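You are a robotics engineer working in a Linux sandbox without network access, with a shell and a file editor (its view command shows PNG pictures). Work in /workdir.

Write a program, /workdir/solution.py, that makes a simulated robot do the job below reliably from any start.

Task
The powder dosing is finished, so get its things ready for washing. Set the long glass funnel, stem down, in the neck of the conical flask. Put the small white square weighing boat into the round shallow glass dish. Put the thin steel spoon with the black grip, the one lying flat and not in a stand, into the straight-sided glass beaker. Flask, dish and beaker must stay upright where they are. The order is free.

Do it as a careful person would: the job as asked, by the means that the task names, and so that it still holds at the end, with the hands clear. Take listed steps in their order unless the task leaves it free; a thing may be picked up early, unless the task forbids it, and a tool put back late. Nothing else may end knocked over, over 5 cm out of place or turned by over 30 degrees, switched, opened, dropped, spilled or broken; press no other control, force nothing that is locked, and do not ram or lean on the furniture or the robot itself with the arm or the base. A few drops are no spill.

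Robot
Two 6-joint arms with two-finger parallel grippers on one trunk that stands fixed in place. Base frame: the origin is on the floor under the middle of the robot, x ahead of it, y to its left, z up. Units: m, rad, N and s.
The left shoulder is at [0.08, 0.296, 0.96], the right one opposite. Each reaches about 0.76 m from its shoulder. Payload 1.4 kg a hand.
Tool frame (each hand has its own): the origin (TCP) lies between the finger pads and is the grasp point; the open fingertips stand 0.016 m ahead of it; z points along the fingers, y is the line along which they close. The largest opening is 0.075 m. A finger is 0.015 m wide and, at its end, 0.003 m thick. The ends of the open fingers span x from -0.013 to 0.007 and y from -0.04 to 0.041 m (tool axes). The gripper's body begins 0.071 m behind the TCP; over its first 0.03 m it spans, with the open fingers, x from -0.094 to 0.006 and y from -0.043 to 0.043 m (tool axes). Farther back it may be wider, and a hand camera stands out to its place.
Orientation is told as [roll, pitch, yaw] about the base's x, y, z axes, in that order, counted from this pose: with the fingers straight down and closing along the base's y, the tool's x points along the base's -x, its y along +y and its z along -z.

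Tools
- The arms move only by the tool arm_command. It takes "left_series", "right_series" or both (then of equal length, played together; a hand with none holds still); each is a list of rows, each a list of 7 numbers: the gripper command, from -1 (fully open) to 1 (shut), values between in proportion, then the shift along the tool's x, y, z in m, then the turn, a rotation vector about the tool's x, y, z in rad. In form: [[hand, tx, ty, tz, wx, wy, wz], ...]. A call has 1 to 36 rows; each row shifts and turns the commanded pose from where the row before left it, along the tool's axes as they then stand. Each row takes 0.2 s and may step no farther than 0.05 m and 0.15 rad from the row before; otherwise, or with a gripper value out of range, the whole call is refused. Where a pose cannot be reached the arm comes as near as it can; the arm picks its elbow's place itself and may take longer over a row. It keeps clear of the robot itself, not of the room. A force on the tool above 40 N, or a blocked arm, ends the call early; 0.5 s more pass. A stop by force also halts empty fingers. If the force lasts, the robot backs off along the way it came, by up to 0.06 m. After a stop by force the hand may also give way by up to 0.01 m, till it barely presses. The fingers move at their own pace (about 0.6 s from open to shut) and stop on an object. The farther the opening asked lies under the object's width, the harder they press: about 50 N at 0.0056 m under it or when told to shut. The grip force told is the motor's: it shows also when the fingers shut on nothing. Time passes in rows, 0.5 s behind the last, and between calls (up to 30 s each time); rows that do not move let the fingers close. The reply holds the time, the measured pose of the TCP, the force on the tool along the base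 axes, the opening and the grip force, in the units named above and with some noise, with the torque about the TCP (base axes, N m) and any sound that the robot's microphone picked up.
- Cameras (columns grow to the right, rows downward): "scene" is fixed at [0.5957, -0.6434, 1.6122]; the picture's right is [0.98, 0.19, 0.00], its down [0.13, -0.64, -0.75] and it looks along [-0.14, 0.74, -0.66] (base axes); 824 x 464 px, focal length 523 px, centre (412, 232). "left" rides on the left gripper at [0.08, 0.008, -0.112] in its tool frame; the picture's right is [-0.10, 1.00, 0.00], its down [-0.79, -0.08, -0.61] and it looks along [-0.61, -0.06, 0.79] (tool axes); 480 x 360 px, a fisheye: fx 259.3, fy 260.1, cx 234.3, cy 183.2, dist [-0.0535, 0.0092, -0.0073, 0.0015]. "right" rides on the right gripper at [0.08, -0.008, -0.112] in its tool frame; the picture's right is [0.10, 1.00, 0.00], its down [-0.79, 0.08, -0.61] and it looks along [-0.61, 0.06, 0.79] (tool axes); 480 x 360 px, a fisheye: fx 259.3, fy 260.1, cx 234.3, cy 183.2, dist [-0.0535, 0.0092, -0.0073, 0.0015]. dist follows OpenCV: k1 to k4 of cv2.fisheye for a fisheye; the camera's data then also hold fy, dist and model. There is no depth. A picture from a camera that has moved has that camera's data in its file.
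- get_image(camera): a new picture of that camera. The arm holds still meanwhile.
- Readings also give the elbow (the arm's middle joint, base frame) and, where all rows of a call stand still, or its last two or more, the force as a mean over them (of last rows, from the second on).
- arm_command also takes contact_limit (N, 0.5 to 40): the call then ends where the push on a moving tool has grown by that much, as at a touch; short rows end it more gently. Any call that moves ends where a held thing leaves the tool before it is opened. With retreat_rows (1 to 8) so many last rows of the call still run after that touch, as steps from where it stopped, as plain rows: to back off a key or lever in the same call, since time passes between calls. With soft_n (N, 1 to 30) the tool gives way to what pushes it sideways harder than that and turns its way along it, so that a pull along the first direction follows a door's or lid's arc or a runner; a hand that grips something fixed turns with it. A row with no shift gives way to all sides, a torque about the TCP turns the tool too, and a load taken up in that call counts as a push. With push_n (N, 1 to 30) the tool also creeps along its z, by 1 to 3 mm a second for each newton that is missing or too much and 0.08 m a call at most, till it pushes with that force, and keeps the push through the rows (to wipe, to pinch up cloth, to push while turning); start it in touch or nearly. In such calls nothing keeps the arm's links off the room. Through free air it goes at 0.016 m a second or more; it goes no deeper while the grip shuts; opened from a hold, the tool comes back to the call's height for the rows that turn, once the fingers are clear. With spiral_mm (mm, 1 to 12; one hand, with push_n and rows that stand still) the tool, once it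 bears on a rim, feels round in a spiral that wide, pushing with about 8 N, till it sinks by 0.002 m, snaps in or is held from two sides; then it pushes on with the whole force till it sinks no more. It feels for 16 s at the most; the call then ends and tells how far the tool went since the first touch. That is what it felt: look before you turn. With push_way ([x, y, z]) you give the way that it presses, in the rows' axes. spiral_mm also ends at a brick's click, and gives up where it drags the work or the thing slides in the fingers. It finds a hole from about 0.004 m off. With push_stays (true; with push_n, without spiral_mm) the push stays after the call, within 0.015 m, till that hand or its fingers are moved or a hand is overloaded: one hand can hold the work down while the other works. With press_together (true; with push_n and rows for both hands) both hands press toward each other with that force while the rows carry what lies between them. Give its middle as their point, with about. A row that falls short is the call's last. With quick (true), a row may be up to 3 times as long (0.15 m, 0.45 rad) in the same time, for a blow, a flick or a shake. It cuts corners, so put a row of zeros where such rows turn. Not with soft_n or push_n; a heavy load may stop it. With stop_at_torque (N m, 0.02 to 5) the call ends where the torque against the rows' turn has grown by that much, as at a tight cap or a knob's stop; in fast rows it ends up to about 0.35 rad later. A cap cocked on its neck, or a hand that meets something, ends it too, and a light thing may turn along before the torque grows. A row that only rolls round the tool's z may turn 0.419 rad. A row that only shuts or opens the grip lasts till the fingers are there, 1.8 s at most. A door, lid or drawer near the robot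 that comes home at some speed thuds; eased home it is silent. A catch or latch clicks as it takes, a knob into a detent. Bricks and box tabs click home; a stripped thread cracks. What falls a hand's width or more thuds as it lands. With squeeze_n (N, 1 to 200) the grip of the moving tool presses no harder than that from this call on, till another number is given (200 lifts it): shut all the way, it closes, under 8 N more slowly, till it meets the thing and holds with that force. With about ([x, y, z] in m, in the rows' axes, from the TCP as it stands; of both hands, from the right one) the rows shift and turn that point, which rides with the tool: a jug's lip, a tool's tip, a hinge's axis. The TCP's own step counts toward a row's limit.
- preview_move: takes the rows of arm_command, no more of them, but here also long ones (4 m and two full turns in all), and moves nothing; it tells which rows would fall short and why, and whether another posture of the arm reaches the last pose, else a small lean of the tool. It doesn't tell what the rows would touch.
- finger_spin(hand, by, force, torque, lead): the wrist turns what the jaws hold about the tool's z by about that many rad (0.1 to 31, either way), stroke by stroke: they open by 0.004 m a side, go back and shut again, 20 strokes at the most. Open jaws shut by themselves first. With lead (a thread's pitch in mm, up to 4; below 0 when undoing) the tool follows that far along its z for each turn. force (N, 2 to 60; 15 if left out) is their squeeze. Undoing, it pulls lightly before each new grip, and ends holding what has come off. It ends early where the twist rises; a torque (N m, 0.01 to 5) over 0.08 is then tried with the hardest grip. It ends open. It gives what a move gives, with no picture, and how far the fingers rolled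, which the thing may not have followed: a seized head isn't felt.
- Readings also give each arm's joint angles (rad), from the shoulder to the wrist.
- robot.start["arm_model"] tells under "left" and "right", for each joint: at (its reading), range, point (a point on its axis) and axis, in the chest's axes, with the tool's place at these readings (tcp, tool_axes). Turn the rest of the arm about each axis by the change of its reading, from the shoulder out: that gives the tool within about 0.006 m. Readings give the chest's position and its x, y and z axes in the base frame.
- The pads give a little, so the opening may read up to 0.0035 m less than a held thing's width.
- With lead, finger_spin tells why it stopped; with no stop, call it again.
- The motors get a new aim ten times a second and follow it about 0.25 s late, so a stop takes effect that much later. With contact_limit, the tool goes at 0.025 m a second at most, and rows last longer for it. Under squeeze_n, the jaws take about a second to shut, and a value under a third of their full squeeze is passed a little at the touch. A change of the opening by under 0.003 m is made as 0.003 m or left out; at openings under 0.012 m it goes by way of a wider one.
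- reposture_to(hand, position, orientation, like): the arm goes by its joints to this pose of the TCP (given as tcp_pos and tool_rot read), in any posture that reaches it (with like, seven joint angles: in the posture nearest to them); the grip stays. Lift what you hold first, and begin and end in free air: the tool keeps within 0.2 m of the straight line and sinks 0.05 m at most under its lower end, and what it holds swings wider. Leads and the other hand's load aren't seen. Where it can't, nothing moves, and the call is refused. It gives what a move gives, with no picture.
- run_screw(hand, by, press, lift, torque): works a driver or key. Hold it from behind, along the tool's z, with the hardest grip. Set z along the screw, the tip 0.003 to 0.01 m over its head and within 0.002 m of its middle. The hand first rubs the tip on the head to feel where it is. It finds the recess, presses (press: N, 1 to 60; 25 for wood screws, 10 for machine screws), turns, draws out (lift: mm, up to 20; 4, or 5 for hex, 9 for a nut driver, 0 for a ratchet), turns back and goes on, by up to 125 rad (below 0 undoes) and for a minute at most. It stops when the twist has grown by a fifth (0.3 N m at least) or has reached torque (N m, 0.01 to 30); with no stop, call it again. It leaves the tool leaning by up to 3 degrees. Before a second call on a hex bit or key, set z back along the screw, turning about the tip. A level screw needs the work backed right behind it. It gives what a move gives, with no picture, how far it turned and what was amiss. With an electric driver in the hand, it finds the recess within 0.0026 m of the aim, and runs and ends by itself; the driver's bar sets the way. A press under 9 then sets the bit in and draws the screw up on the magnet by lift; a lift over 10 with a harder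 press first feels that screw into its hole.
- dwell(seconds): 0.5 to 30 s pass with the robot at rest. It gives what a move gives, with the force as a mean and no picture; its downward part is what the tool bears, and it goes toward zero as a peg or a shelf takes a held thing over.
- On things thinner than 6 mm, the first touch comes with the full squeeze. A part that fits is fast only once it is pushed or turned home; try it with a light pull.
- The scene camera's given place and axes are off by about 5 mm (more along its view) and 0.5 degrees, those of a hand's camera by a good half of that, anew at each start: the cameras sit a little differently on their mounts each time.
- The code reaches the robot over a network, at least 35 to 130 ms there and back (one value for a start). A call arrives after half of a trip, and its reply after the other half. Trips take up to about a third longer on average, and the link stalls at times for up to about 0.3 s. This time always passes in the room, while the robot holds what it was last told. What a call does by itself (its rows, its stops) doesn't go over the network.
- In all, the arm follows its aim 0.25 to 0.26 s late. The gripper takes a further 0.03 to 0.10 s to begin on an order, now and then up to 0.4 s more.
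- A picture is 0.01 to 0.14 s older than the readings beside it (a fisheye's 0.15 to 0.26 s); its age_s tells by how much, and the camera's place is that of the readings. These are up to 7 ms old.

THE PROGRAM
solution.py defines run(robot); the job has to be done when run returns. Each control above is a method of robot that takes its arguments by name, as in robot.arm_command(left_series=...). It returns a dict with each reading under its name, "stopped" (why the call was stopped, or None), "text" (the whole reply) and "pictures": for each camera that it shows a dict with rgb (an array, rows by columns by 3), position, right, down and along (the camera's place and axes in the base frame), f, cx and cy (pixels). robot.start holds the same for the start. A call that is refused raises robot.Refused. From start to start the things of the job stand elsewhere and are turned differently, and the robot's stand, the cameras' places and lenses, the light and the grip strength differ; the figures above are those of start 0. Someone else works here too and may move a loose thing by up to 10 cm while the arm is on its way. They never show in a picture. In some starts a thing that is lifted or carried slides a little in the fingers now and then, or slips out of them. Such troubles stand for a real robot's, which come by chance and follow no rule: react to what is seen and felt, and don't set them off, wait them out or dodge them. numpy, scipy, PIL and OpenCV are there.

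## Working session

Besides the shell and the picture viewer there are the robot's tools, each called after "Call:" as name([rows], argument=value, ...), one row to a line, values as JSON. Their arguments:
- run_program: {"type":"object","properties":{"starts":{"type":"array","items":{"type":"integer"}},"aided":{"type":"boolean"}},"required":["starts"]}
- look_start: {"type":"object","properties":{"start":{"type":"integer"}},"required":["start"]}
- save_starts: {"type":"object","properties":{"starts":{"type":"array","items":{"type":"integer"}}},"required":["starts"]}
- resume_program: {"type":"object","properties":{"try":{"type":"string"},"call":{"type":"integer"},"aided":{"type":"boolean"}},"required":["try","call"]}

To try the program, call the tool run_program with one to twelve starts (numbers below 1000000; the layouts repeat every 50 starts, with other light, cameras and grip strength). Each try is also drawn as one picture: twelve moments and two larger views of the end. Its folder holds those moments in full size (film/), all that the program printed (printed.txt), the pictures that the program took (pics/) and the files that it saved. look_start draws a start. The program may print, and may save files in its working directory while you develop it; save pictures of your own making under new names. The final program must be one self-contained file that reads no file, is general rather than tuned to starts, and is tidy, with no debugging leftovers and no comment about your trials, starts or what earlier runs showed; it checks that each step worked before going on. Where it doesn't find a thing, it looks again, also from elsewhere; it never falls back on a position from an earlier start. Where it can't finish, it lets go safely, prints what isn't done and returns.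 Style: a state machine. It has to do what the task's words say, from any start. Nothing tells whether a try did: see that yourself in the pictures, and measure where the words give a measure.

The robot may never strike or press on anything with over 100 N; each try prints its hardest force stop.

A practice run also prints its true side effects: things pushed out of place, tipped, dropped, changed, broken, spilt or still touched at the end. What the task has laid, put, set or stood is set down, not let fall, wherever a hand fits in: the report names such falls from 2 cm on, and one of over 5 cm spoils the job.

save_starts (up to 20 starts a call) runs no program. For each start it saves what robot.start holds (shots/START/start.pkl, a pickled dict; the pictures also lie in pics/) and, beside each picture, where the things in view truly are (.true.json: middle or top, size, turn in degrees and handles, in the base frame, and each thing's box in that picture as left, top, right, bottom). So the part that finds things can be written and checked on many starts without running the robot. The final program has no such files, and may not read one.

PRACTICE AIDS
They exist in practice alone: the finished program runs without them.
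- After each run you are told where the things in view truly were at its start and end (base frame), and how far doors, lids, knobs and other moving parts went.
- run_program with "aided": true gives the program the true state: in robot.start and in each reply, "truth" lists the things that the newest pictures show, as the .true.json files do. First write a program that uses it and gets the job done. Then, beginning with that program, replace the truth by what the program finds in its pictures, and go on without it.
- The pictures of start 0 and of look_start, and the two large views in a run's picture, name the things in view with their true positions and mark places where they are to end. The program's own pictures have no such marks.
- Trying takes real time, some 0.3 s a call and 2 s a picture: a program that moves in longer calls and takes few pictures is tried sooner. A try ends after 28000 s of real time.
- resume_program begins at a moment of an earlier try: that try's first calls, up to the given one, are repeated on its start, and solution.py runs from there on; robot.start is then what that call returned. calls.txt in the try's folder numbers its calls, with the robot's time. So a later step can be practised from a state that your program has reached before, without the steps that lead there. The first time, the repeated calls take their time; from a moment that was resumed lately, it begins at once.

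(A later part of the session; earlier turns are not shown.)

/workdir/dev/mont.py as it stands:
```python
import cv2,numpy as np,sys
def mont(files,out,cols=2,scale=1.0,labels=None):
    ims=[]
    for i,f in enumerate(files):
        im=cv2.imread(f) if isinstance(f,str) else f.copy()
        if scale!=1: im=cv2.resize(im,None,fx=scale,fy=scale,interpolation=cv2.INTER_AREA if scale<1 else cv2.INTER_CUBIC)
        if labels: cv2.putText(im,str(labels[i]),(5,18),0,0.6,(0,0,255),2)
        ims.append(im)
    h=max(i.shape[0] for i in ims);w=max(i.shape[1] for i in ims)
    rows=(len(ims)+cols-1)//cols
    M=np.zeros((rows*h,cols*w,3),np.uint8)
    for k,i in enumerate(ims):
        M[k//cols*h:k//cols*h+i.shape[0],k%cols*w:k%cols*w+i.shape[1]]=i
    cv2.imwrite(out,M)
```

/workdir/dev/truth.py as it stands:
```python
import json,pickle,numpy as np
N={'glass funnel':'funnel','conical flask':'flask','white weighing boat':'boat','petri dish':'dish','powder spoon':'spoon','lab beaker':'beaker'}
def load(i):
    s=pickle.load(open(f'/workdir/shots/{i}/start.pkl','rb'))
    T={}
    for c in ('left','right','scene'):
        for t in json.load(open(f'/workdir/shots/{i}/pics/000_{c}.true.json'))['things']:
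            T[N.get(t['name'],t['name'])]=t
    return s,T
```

```bash
cd /workdir; ls -la . parts dev; cat parts/p0_head.py parts/p1_robot.py
```

```text
.:
total 36
drwxr-xr-x  8 agent agent 4096 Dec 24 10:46 .
drwxr-xr-x 22 root  root  4096 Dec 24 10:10 ..
drwxr-xr-x  2 agent agent 4096 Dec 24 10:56 dev
drwxr-xr-x  2 agent agent 4096 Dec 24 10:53 parts
drwxr-xr-x  2 agent agent 4096 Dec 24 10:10 pics
drwxr-xr-x  6 agent agent 4096 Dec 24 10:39 runs
drwxr-xr-x 42 agent agent 4096 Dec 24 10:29 shots
-rw-r--r--  1 agent agent 3578 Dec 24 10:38 solution.py
drwxr-xr-x  3 agent agent 4096 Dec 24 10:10 start0

dev:
total 11532
drwxr-xr-x 2 agent agent    4096 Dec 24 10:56 .
drwxr-xr-x 8 agent agent    4096 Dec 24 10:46 ..
-rw-r--r-- 1 agent agent   51796 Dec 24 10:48 armerr.pkl
-rw-r--r-- 1 agent agent     751 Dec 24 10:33 k0.py
-rw-r--r-- 1 agent agent    2204 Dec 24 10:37 kin.py
-rw-r--r-- 1 agent agent    2240 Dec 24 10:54 lib.py
-rw-r--r-- 1 agent agent 3561726 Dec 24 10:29 m0.png
-rw-r--r-- 1 agent agent 3308027 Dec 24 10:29 m1.png
-rw-r--r-- 1 agent agent     671 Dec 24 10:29 mont.py
-rw-r--r-- 1 agent agent    1770 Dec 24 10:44 ov0.py
-rw-r--r-- 1 agent agent    7962 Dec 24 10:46 scenecal.pkl
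-rw-r--r-- 1 agent agent     557 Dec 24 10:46 t1.py
-rw-r--r-- 1 agent agent    1055 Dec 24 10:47 t2.py
-rw-r--r-- 1 agent agent    1588 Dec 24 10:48 t3.py
-rw-r--r-- 1 agent agent    1244 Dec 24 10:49 t4.py
-rw-r--r-- 1 agent agent    1418 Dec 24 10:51 t5.py
-rw-r--r-- 1 agent agent    1433 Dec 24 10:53 t6.py
-rw-r--r-- 1 agent agent     825 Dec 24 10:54 t7.py
-rw-r--r-- 1 agent agent    1846 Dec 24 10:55 t8.py
-rw-r--r-- 1 agent agent    1636 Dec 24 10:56 t9.py
-rw-r--r-- 1 agent agent     449 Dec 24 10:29 truth.py
-rw-r--r-- 1 agent agent 1239361 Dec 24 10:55 z.png
-rw-r--r-- 1 agent agent 3560701 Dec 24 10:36 z2.png

parts:
total 36
drwxr-xr-x 2 agent agent  4096 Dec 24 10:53 .
drwxr-xr-x 8 agent agent  4096 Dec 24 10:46 ..
-rw-r--r-- 1 agent agent  2333 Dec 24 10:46 p0_head.py
-rw-r--r-- 1 agent agent  3758 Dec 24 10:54 p1_robot.py
-rw-r--r-- 1 agent agent 16747 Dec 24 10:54 p2_vision.py
"""Gets the powder dosing things ready for washing.

The funnel goes stem down into the flask, the weighing boat into the dish and the spoon into
the beaker. Things are found by matching their outlines in the pictures, the same outlines tell
where the hands truly are, and every move is checked for reach and clearance before it is made.
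"""
import itertools

import cv2
import numpy as np
from scipy.spatial.transform import Rotation

BENCH = 0.91                                  # height of the bench top
UP = np.array([0.0, 0.0, 1.0])
SIDE = {"left": 1, "right": -1}
DEG = np.pi / 180


# ---------------------------------------------------------------------------------- geometry

def turn(vector):
    """Rotation matrices of rotation vectors (any leading shape)."""
    vector = np.asarray(vector, float)
    return Rotation.from_rotvec(vector.reshape(-1, 3)).as_matrix().reshape(vector.shape + (3,))


def turn_of(matrix):
    return Rotation.from_matrix(matrix).as_rotvec()


def spin(axis, angle):
    """Rotation matrices about base axis 0, 1 or 2."""
    angle = np.asarray(angle, float)
    i, j = (axis + 1) % 3, (axis + 2) % 3
    out = np.zeros(angle.shape + (3, 3))
    out[..., axis, axis] = 1
    out[..., i, i] = out[..., j, j] = np.cos(angle)
    out[..., j, i] = np.sin(angle)
    out[..., i, j] = -out[..., j, i]
    return out


def apply(matrix, vector):
    return np.einsum("...ij,...j->...i", matrix, vector)


def unit(vector):
    return vector / (np.linalg.norm(vector, axis=-1, keepdims=True) + 1e-12)


def compose(a, b):
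    """Poses are pairs (position, rotation); this is pose b, given in frame a."""
    return a[0] + apply(a[1], b[0]), a[1] @ b[1]


def inverse(a):
    back = np.swapaxes(a[1], -1, -2)
    return -apply(back, a[0]), back


def shifted(pose, by):
    return pose[0] + by, pose[1]


def twisted(pose, twist):
    """The pose moved by twist[:3] and turned about its own origin by twist[3:] (base axes)."""
    return pose[0] + twist[..., :3], turn(twist[..., 3:]) @ pose[1]


def twist_between(a, b):
    return np.r_[b[0] - a[0], turn_of(b[1] @ a[1].T)]


def spread(shift, angle):
    """Uncertainty of a pose: the columns are its independent one-sigma twists."""
    sigma = np.r_[np.broadcast_to(shift, 3), np.broadcast_to(angle, 3)]
    return np.diag(sigma)[:, sigma > 0]


# --------------------------------------------------------------------------- the robot's body

FINGERS_DOWN = np.diag([-1.0, 1.0, -1.0])
UPPER_ARM, FOREARM = np.array([0, 0, 0.264]), np.array([-0.06, 0, 0.245])
WRIST, HAND = np.array([0, 0, 0.074]), np.array([0.044, 0, 0.1664])
JOINT_LOW = np.array([-1.3, -1.536, 0.33, -1.536, -1.536, -2.059])
JOINT_HIGH = np.array([1.3, 2.059, 3.054, 1.536, 1.536, 2.059])
OPEN = 0.075


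def tool_axes(yaw, tilt, roll=0.0):
    """Fingers down, then rolled about x, swung forward by tilt and turned by yaw."""
    return spin(2, yaw) @ spin(0, roll) @ spin(1, -np.asarray(tilt)) @ FINGERS_DOWN


def arm_root(hand):
    return np.array([0.06, 0.3 * SIDE[hand], 0.96])


def links(hand, joints):
    """Frames of upper arm, forearm, wrist and tool, for joint angles of any leading shape."""
    q = np.moveaxis(joints, -1, 0)
    swing = spin(2, q[0])
    upper = arm_root(hand) + 0.02 * swing[..., 0], swing @ spin(1, q[1])
    fore = compose(upper, (UPPER_ARM, spin(1, q[2])))
    wrist = compose(fore, (FOREARM, spin(1, q[3])))
    roll = compose(wrist, (WRIST, spin(0, q[4]) @ spin(2, q[5])))
    return upper, fore, wrist, compose(roll, (HAND, np.eye(3)))


def joints_for(hand, pose):
    """Joint angles of tool poses, and how far these lie inside the arm's reach (m; < 0: beyond)."""
    pivot = pose[0] - apply(pose[1], HAND) - arm_root(hand)
    swing = np.arctan2(pivot[..., 1], pivot[..., 0])
    m = spin(2, -swing) @ pose[1]
    pitch = (np.arctan2(m[..., 0, 2], m[..., 2, 2]) + 1) % (2 * np.pi) - 1
    out = np.hypot(pivot[..., 0], pivot[..., 1]) - 0.02 - WRIST[2] * np.sin(pitch)
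    up = pivot[..., 2] - WRIST[2] * np.cos(pitch)
    a, b, span = UPPER_ARM[2], np.linalg.norm(FOREARM), np.hypot(out, up)
    bend = np.arccos(np.clip((span ** 2 - a * a - b * b) / (2 * a * b), -1, 1))
    shoulder = np.arctan2(out, up) - np.arctan2(b * np.sin(bend), a + b * np.cos(bend))
    elbow = bend + np.arctan2(-FOREARM[0], FOREARM[2])
    joints = np.stack([swing, shoulder, elbow, pitch - shoulder - elbow,
                       -np.arcsin(np.clip(m[..., 1, 2], -1, 1)), np.arctan2(m[..., 1, 0], m[..., 1, 1])], -1)
    return joints, a + b - span


def beads(start, end, count):
    """Balls (x, y, z, radius) in a row."""
    return np.linspace(start, end, count)


def hand_balls(hand, opening):
    """The gripper with its camera, as balls in the tool frame."""
    o, y = opening / 2, 0.008 * SIDE[hand]
    half = np.vstack([
        [[0.001, o + 0.002, 0.013, 0.003], [0.004, o + 0.002, 0.006, 0.003], [-0.005, o + 0.002, 0.006, 0.003]],
        beads([0.003, o + 0.003, -0.002, 0.004], [-0.002, o + 0.016, -0.056, 0.009], 6),
        beads([-0.010, o + 0.003, -0.002, 0.004], [-0.050, o + 0.012, -0.058, 0.012], 5),
        beads([-0.002, o + 0.016, -0.062, 0.011], [-0.083, o + 0.016, -0.062, 0.011], 6),
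        beads([-0.006, 0.031, -0.084, 0.016], [-0.082, 0.031, -0.084, 0.016], 4)])
    return np.vstack([half, half * [1, -1, 1, 1],
                      beads([-0.009, 0, -0.085, 0.016], [-0.079, 0, -0.085, 0.016], 3),
                      beads([-0.044, 0, -0.11, 0.034], [-0.044, 0, -0.166, 0.034], 3),
                      beads([-0.005, 0, -0.125, 0.01], [0.068, y, -0.122, 0.01], 5),
                      [[0.087, y, -0.121, 0.017]]])


LINK_BALLS = (beads([0, 0, 0, 0.05], [0, 0, 0.264, 0.05], 6),
              beads([-0.05, 0, 0.02, 0.046], [-0.06, 0, 0.245, 0.04], 7),
              np.array([[-0.025, 0, 0.02, 0.034], [0.022, 0, 0.04, 0.032], [-0.06, 0, 0.074, 0.044]]))


def placed(pose, balls):
    centres = balls[:, :3] @ np.swapaxes(pose[1], -1, -2) + pose[0][..., None, :]
    return np.concatenate([centres, np.broadcast_to(balls[:, 3:], centres.shape[:-1] + (1,))], -1)
```

```bash
cd /workdir; cat parts/p2_vision.py; cat dev/lib.py
```

```text
# ------------------------------------------------------------------------ outlines of things

LINE, STEP, SHINE = 0, 1, 2      # a dark line; an edge that is darker to its left; a bright line
FUNNEL_STEM, FUNNEL_CONE = 0.142, 0.094
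SPOON_GRIP = np.array([0.014, 0.016, 0.0125])             # half sizes
SPOON_LENGTH = 0.1115                                     # from the grip's middle to the bowl's end
FLASK_HEIGHT, BEAKER_HEIGHT = 0.145, 0.095


def ring(radius, height, count, kind):
    angle = (np.arange(count) + 0.5) * 2 * np.pi / count
    c, s = np.cos(angle), np.sin(angle)
    points = np.stack([radius * c, radius * s, height + 0 * c], -1)
    return points, np.stack([-s, c, 0 * c], -1), kind, 1.0


def flanks(eye, low, high, count):
    """Both silhouette lines of a cone between two (radius, height) pairs, as seen from eye."""
    share = np.tile((np.arange(count) + 0.5) / count, 2)
    radius, height = low[0] + share * (high[0] - low[0]), low[1] + share * (high[1] - low[1])
    slope = (high[0] - low[0]) / (high[1] - low[1])
    x, y, z = (eye[..., k, None] for k in range(3))
    cosine = (low[0] + slope * (z - low[1])) / np.hypot(x, y)
    angle = np.arctan2(y, x) + np.repeat([1, -1], count) * np.arccos(np.clip(cosine, -1, 1))
    c, s = np.cos(angle), np.sin(angle)
    points = np.stack([radius * c, radius * s, height + 0 * c], -1)
    return points, np.stack([slope * c, slope * s, 1 + 0 * c], -1), LINE, np.abs(cosine) < 0.95


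def block(eye, half, count):
    """The edges of a dark box that lie on its silhouette, as seen from eye."""
    parts = []
    for along, sign_a, sign_b in itertools.product(range(3), (1, -1), (1, -1)):
        a, b = (along + 1) % 3, (along + 2) % 3
        points = np.zeros((count, 3))
        points[:, along] = half[along] * 1.7 * ((np.arange(count) + 0.5) / count - 0.5)
        points[:, a], points[:, b] = sign_a * half[a], sign_b * half[b]
        way = (sign_a * eye[..., a] > half[a]) * 1.0 - (sign_b * eye[..., b] > half[b])
        tangent = (way * sign_a * sign_b)[..., None, None] * np.eye(3)[along]
        parts.append((points, tangent, STEP, np.abs(way)[..., None]))
    return parts


def square(half, height, count, kind):
    run = ((np.arange(count) + 0.5) / count - 0.5) * 1.6 * half
    side = np.stack([half + 0 * run, run, height + 0 * run], -1)
    quarters = spin(2, np.arange(4) * np.pi / 2)
    return [(side @ q.T, q[:, 1] * (-1 if kind == STEP else 1), kind, 1.0) for q in quarters]


FINGER_EDGE = np.array([[-0.043, 0.0375, -0.0405], [-0.013, 0.0375, 0.0], [-0.003, 0.0375, 0.014],
                        [0.006, 0.041, 0.014], [0.006, 0.0415, 0.0], [0.006, 0.044, -0.015],
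                        [0.006, 0.061, -0.053], [0.006, 0.061, -0.062]])


def gripper_edges():
    """The silhouette of the open fingers as their own camera sees it."""
    parts = []
    for side, a, b in zip((1,) * 7 + (-1,) * 7, np.tile(FINGER_EDGE[:-1], (2, 1)), np.tile(FINGER_EDGE[1:], (2, 1))):
        count = int(np.linalg.norm(b - a) / 0.004) + 1
        points = (a + np.outer((np.arange(count) + 0.5) / count, b - a)) * [1, side, 1]
        parts.append((points, -side * unit(b - a) * [1, side, 1], STEP, 1.0))
    return parts


G = dict(dish_r=.0435, dish_z=.013, bk_r=.0338, bk_z=.094, bk_s=.033, bk_b=.033, fl_r=.017, fl_z=.144, fl_n=.0155,
         fl_nz=.105, fl_c=.0415, fl_b=.041, fu_r=.044, fu_z=.0925, fu_c=.043, fu_j=.004, fu_s=.004, bo_s=.023, bo_l=.022,
         sp_x=.014, sp_y=.016, sp_z=.0125)


def outline(name, eye):
    """Points, tangents, kinds and weights of a thing's visible curves, in its own frame."""
    if name == "dish":
        parts = [ring(G['dish_r'], G['dish_z'], 48, LINE)]
    elif name == "beaker":
        parts = [ring(G['bk_r'], G['bk_z'], 40, LINE), flanks(eye, (G['bk_s'], 0.01), (G['bk_s'], 0.08), 8),
                 ring(G['bk_b'], 0.002, 16, STEP)]
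    elif name == "flask":
        parts = [ring(G['fl_r'], G['fl_z'], 24, LINE), flanks(eye, (G['fl_n'], 0.108), (G['fl_n'], 0.135), 3),
                 flanks(eye, (G['fl_c'], 0.008), (G['fl_n'], G['fl_nz']), 10), ring(G['fl_b'], 0.002, 24, STEP)]
    elif name == "funnel":
        parts = [ring(G['fu_r'], G['fu_z'], 36, LINE), flanks(eye, (G['fu_j'], 0.0), (G['fu_c'], 0.09), 12),
                 flanks(eye, (G['fu_s'], -FUNNEL_STEM), (G['fu_s'], 0.0), 14)]
    elif name == "boat":
        parts = square(G['bo_s'], 0.01, 6, STEP) + square(G['bo_l'], 0.01, 6, SHINE)
    elif name == "gripper":
        parts = gripper_edges()
    else:
        rod = np.outer(np.linspace(-0.105, -0.02, 14), UP)
        parts = block(eye, np.array([G['sp_x'], G['sp_y'], G['sp_z']]), 4) + [(rod, UP, LINE, 1.0)]
    shapes = [eye.shape[:-1] + (part[0].shape[-2],) for part in parts]
    points, tangents = (np.concatenate([np.broadcast_to(part[k], shape + (3,))
                                        for part, shape in zip(parts, shapes)], -2) for k in (0, 1))
    kinds = np.concatenate([np.full(shape[-1], part[2]) for part, shape in zip(parts, shapes)])
    weights = np.concatenate([np.broadcast_to(part[3], shape) for part, shape in zip(parts, shapes)], -1)
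    return points, tangents, kinds, weights * 1.0


def lying(name, x, y, yaw):
    """Pose of a thing that rests on the bench; funnel and spoon lie with their z along yaw."""
    height, tilt = {"funnel": (0.0285, 80 * DEG), "spoon": (SPOON_GRIP[0], 90 * DEG)}.get(name, (0.0, 0.0))
    x, y, yaw = np.broadcast_arrays(x, y, yaw)
    return np.stack([x, y, BENCH + height + 0 * x], -1), spin(2, yaw) @ spin(1, tilt)


# ---------------------------------------------------------------------------------- pictures

class Belief:
    """All unknowns as one Gaussian; each is a deviation in units of its first spread."""

    def __init__(self):
        self.mean, self.covariance = np.zeros(0), np.zeros((0, 0))

    def claim(self, count):
        slots = np.arange(count) + len(self.mean)
        self.mean, self.covariance = np.pad(self.mean, (0, count)), np.pad(self.covariance, (0, count))
        self.forget(slots)
        return slots

    def forget(self, slots):
        self.mean[slots] = self.covariance[slots] = self.covariance[:, slots] = 0
        self.covariance[slots, slots] = 1

    def loosen(self, slots, by):
        self.covariance[slots, slots] += np.square(by)

    def draws(self, slots, count, rng):
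        """Random whole states in which these slots vary, and how many sigmas squared they lie off."""
        unit_draws = rng.normal(size=(count, len(slots)))
        root = np.linalg.cholesky(self.covariance[np.ix_(slots, slots)] + 1e-12 * np.eye(len(slots)))
        states = np.tile(self.mean, (count, 1))
        states[:, slots] += unit_draws @ root.T
        return states

    def fit(self, pairs, start=None, windows=(3, 2.5, 2, 1.5, 1.5, 1), keep=False):
        """The state in which outlines and pictures of the (view, thing) pairs agree best, and
        how unlikely it was beforehand. With keep, the belief takes it in."""
        bodies = list({id(body): body for pair in pairs for body in pair}.values())
        slots = np.unique(np.concatenate([body.slots for body in bodies]))
        before = np.linalg.inv(self.covariance[np.ix_(slots, slots)])
        state = (self.mean if start is None else start).copy()
        nudges = np.zeros((len(slots) + 1, len(state)))
        nudges[1 + np.arange(len(slots)), slots] = 1e-4
        for window in windows:
            poses, twists = {}, {}
            for body in bodies:
                p, r = body.pose_at(state + nudges)
                change = r[1:] @ r[0].T
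                poses[id(body)] = p[0], r[0]
                twists[id(body)] = np.c_[p[1:] - p[0], change[:, 2, 1], change[:, 0, 2], change[:, 1, 0]].T / 1e-4
            normal, pull = before.copy(), before @ (self.mean - state)[slots]
            for view, thing in pairs:
                offsets, weights, slopes, points = view.offsets(thing.name, poses[id(thing)], poses[id(view)], window)
                jacobian = sum(sign * np.hstack([slopes, np.cross(points - poses[id(body)][0], slopes)])
                               @ twists[id(body)] for body, sign in ((thing, 1), (view, -1)))
                normal += jacobian.T @ (jacobian * weights[:, None])
                pull += jacobian.T @ (weights * offsets)
            state[slots] += np.linalg.solve(normal, pull)
        step = (state - self.mean)[slots]
        if keep:
            gain = self.covariance[:, slots] @ before
            self.mean = self.mean + gain @ step
            self.covariance -= gain @ (self.covariance[np.ix_(slots, slots)] - np.linalg.inv(normal)) @ gain.T
            self.covariance = (self.covariance + self.covariance.T) / 2
        return state, step @ before @ step


class Body:
    """Something with an uncertain pose: pose_at(states) depends on these slots of the state."""

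    def __init__(self, name, slots, pose_at):
        self.name, self.slots, self.pose_at = name, slots, pose_at


def camera_pose(picture):
    axes = np.array([picture["right"], picture["down"], picture["along"]], float).T
    return np.array(picture["position"], float), Rotation.from_matrix(axes).as_matrix()


class View(Body):
    """A picture with its line and edge maps; its pose is that of the camera."""

    WAYS = 12                                                       # orientations per half turn

    def __init__(self, picture, camera):
        super().__init__(camera.name, camera.slots, camera.pose_at)
        self.focal = np.array([picture["f"], picture.get("fy", picture["f"])])
        self.centre = np.array([picture["cx"], picture["cy"]]) - 0.5
        self.fisheye = picture["dist"] if picture.get("model") == "fisheye" else None
        self.gray = np.asarray(picture["rgb"], np.float32).mean(2)
        self.usable = np.zeros(self.gray.shape, np.uint8)
        self.usable[3:-3, 3:-3] = 1
        if self.fisheye is not None:
            y, x = np.indices(self.gray.shape)
            rim = (cv2.blur(self.gray, (3, 3)) < 12) & (np.hypot(x - self.centre[0], y - self.centre[1]) > 220)
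            self.usable[cv2.dilate(rim.astype(np.uint8), np.ones((11, 11))) > 0] = 0
        self.filter()

    def filter(self):
        """Fills the maps [kind, orientation, row, column] of strength over the grain."""
        level = cv2.GaussianBlur(self.gray, (0, 0), 3) + 30
        bright = level > np.percentile(level, 55)
        y, x = np.mgrid[-6:7, -6:7].astype(np.float32)

        def responses(width, order):
            out = []
            for angle in np.arange(self.WAYS) * np.pi / self.WAYS:
                across = (x * np.cos(angle) + y * np.sin(angle)) / width
                bell = np.exp(-0.5 * (across ** 2 + ((y * np.cos(angle) - x * np.sin(angle)) / 2) ** 2))
                kernel = bell * (across if order == 1 else across ** 2 - (bell * across ** 2).sum() / bell.sum())
                out.append(cv2.filter2D(self.gray, -1, kernel / np.abs(kernel).sum()) / level)
            out = np.array(out)
            return out / max(1.48 * np.median(np.abs(out[::3, bright])), 0.002)

        ridge, edge = responses(0.9, 2), responses(0.9, 1)
        dark = np.maximum(ridge - 0.4 * np.abs(edge), 0.3 * np.abs(edge))
        shine = -ridge - 0.2 * np.abs(edge)
        self.strength = np.concatenate([dark, edge, -edge, shine])
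        self.evidence = np.maximum(self.strength - 1, 0)
        self.evidence /= self.evidence + 3
        self.merits = {}

    def merit(self, slack):
        """Evidence over the clutter around it, for outlines that may lie slack pixels off."""
        if slack not in self.merits:
            disc = cv2.getStructuringElement(cv2.MORPH_ELLIPSE, (2 * slack + 1, 2 * slack + 1))
            wide = np.array([cv2.dilate(layer, disc) for layer in self.evidence])
            for a, b in ((0, 1), (1, 3), (3, 4)):
                group = wide[a * self.WAYS:b * self.WAYS]
                group -= cv2.GaussianBlur(group.mean(0), (0, 0), 4 + slack)
            self.merits[slack] = (wide * 127).astype(np.int8)
        return self.merits[slack]

    def project(self, points):
        """Pixels of points given in the camera's frame."""
        flat, depth = points[..., :2], points[..., 2]
        if self.fisheye is None:
            scale = 1 / np.maximum(depth, 1e-3)
        else:
            radius = np.hypot(flat[..., 0], flat[..., 1]) + 1e-9
            angle = np.arctan2(radius, depth)
            k, s = self.fisheye, np.minimum(angle, 1.3) ** 2
            scale = angle * (1 + s * (k[0] + s * (k[1] + s * (k[2] + s * k[3])))) / radius
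        return flat * scale[..., None] * self.focal + self.centre

    def cell(self, pixels):
        rows, columns = self.gray.shape
        return (np.clip(pixels[..., 1] + 0.5, 0, rows - 1).astype(int),
                np.clip(pixels[..., 0] + 0.5, 0, columns - 1).astype(int))

    def hide(self, balls, camera, margin):
        """Marks what lies behind (or around) these balls as not usable."""
        centres = (balls[:, :3] - camera[0]) @ camera[1]
        distance = np.linalg.norm(centres, axis=1)
        ahead = (centres[:, 2] > 0.3 * distance) & (distance > 0.03)
        radii = (balls[:, 3] + margin) / distance * self.focal[0]
        if self.fisheye is None:
            radii *= (distance / np.maximum(centres[:, 2], 1e-3)) ** 1.5
        for pixel, radius in zip(self.project(centres[ahead]), radii[ahead]):
            cv2.circle(self.usable, (int(pixel[0]), int(pixel[1])), int(radius + 2), 0, -1)

    def hide_hull(self, points, camera):
        inside = (points - camera[0]) @ camera[1]
        if inside[:, 2].min() > 0.01:
            hull = cv2.convexHull(self.project(inside).astype(np.int32))
            cv2.fillConvexPoly(self.usable, hull, 0)
            cv2.polylines(self.usable, [hull], True, 0, 5)

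    def trace(self, name, seen, every=1):
        """Pixels, normals, map layers, weights and points of a thing at pose seen (camera frame)."""
        points, tangents, kinds, weights = outline(name, inverse(seen)[0])
        back = np.swapaxes(seen[1], -1, -2)
        points = points[..., ::every, :] @ back + seen[0][..., None, :]
        pixels = self.project(points)
        way = self.project(points + 1e-3 * (tangents[..., ::every, :] @ back)) - pixels
        angle = np.arctan2(way[..., 0], -way[..., 1])
        sector = np.rint(angle * self.WAYS / np.pi).astype(int)
        kinds = kinds[::every]
        layers = np.array([0, 1, 3])[kinds] * self.WAYS + sector % (np.array([1, 2, 1])[kinds] * self.WAYS)
        return pixels, angle, layers, weights[..., ::every], points

    def match(self, name, pose, camera, slack=1, every=1):
        """Mean merit of a thing's outline at the poses, and the share of it that is in view."""
        pixels, _, layers, weights, _ = self.trace(name, compose(inverse(camera), pose), every)
        cell = self.cell(pixels)
        shown = weights * self.usable[cell]
        total = weights.sum(-1) + 1e-9
        return (self.merit(slack)[(layers,) + cell] * shown).sum(-1) / (127 * total), shown.sum(-1) / total

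    def offsets(self, name, pose, camera, window):
        """How far the picture's curves lie beside the thing's outline, with weights and slopes."""
        pixels, angle, layers, weights, points = self.trace(name, compose(inverse(camera), pose))
        normals = np.stack([np.cos(angle), np.sin(angle)], -1)
        steps = np.arange(-int(4 * window) - 2, int(4 * window) + 3) * 0.5
        rows, columns = self.gray.shape
        probe = np.clip(pixels[:, None] + steps[:, None] * normals[:, None], 0, (columns - 1.01, rows - 1.01))
        u, v = probe[..., 0].astype(int), probe[..., 1].astype(int)
        a, b = probe[..., 0] - u, probe[..., 1] - v
        layer, s = layers[:, None], self.strength
        profile = ((s[layer, v, u] * (1 - a) + s[layer, v, u + 1] * a) * (1 - b)
                   + (s[layer, v + 1, u] * (1 - a) + s[layer, v + 1, u + 1] * a) * b)
        before, here, after = profile[:, :-2], profile[:, 1:-1], profile[:, 2:]
        clear = np.maximum(here - 1, 0)
        peaks = (here >= before) * (here > after) * clear / (clear + 4) * np.exp(-0.5 * (steps[1:-1] / window) ** 2)
        best = np.arange(len(pixels)), peaks.argmax(1)
        bend = np.minimum(before[best] - 2 * here[best] + after[best], -1e-6)
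        offsets = steps[1:-1][best[1]] + np.clip(0.25 * (before[best] - after[best]) / bend, -0.25, 0.25)
        weights = weights * peaks[best] * self.usable[self.cell(pixels)]
        slopes = np.stack([((self.project(points + 1e-4 * axis) - pixels) * normals).sum(-1) / 1e-4
                           for axis in camera[1]], -1)
        return offsets, weights, slopes, points @ camera[1].T + camera[0]


import glob,pickle,json,time
for _f in sorted(glob.glob('/workdir/parts/p*.py')): exec(compile(open(_f).read(),_f,'exec'))
from truth import load,N as NAMES
from mont import mont
np.set_printoptions(precision=4,suppress=True,linewidth=170)
def true_pose(name,t):
    c=np.array(t['centre'])
    if name=='funnel':
        a=np.radians(t['yaw']+180);R=spin(2,a)@spin(1,np.radians(t['tilt']));return c+R[:,2]*(FUNNEL_STEM-.118),R
    if name=='spoon':
        a=np.radians(t['yaw']+180);R=spin(2,a)@spin(1,np.radians(t['tilt']));return c+R[:,2]*(SPOON_LENGTH-.062),R
    if name=='beaker': c=c-.002*np.array([np.cos(np.radians(t['yaw'])),np.sin(np.radians(t['yaw'])),0])
    return lying(name,c[0],c[1],np.radians(t['yaw']))
def tdict(lst): return {NAMES.get(t['name'],t['name']):t for t in lst}
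def draw(view,things,state,z=2,gain=1.0):
    g=view.gray
    im=cv2.resize(np.clip((g-np.median(g[g>100]))*gain+190 if gain!=1 else g,0,255).astype('u1'),None,fx=z,fy=z,interpolation=cv2.INTER_CUBIC);im=cv2.cvtColor(im,cv2.COLOR_GRAY2BGR)
    im[...,0]=np.where(cv2.resize(view.usable,None,fx=z,fy=z,interpolation=cv2.INTER_NEAREST)>0,im[...,0],np.minimum(im[...,0].astype(int)+60,255))
    for t in things:
        px,an,la,w,_=view.trace(t.name,compose(inverse(view.pose_at(state)),t.pose_at(state)))
        us=view.usable[view.cell(px)]
        for p,ww,l,u in zip(px,w,la,us):
            if ww>0 and abs(p).max()<3000: cv2.circle(im,(int((p[0]+.5)*z*4-2),int((p[1]+.5)*z*4-2)),4,[(0,0,255),(0,200,0),(0,200,0),(255,0,0)][l//12] if u else (0,200,200),-1,cv2.LINE_AA,2)
    return im
def free_body(B,name,pose,L):
    sl=B.claim(L.shape[1]);return Body(name,sl,lambda x:twisted(pose,x[...,sl]@L.T))
def search(B,slots,pairs,n=3000,rng=np.random.default_rng(0),keep=False):
    best=None
    X=B.draws(slots,n,rng)
    sc=sum(v.match(t.name,t.pose_at(X),v.pose_at(X),2,2)[0] for v,t in pairs)-.003*(X[:,slots]**2).sum(1)
    for k in np.argsort(-sc)[:5]:
        x,c=B.fit(pairs,X[k]);s=sum(v.match(t.name,t.pose_at(x),v.pose_at(x))[0] for v,t in pairs)
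        if best is None or s>best[0]: best=s,x
    return best
import kin
def rpose(r,h): return np.array(r[h+'_tcp_pos']),Rotation.from_euler('xyz',r[h+'_tool_rot']).as_matrix()@kin.DOWN
```

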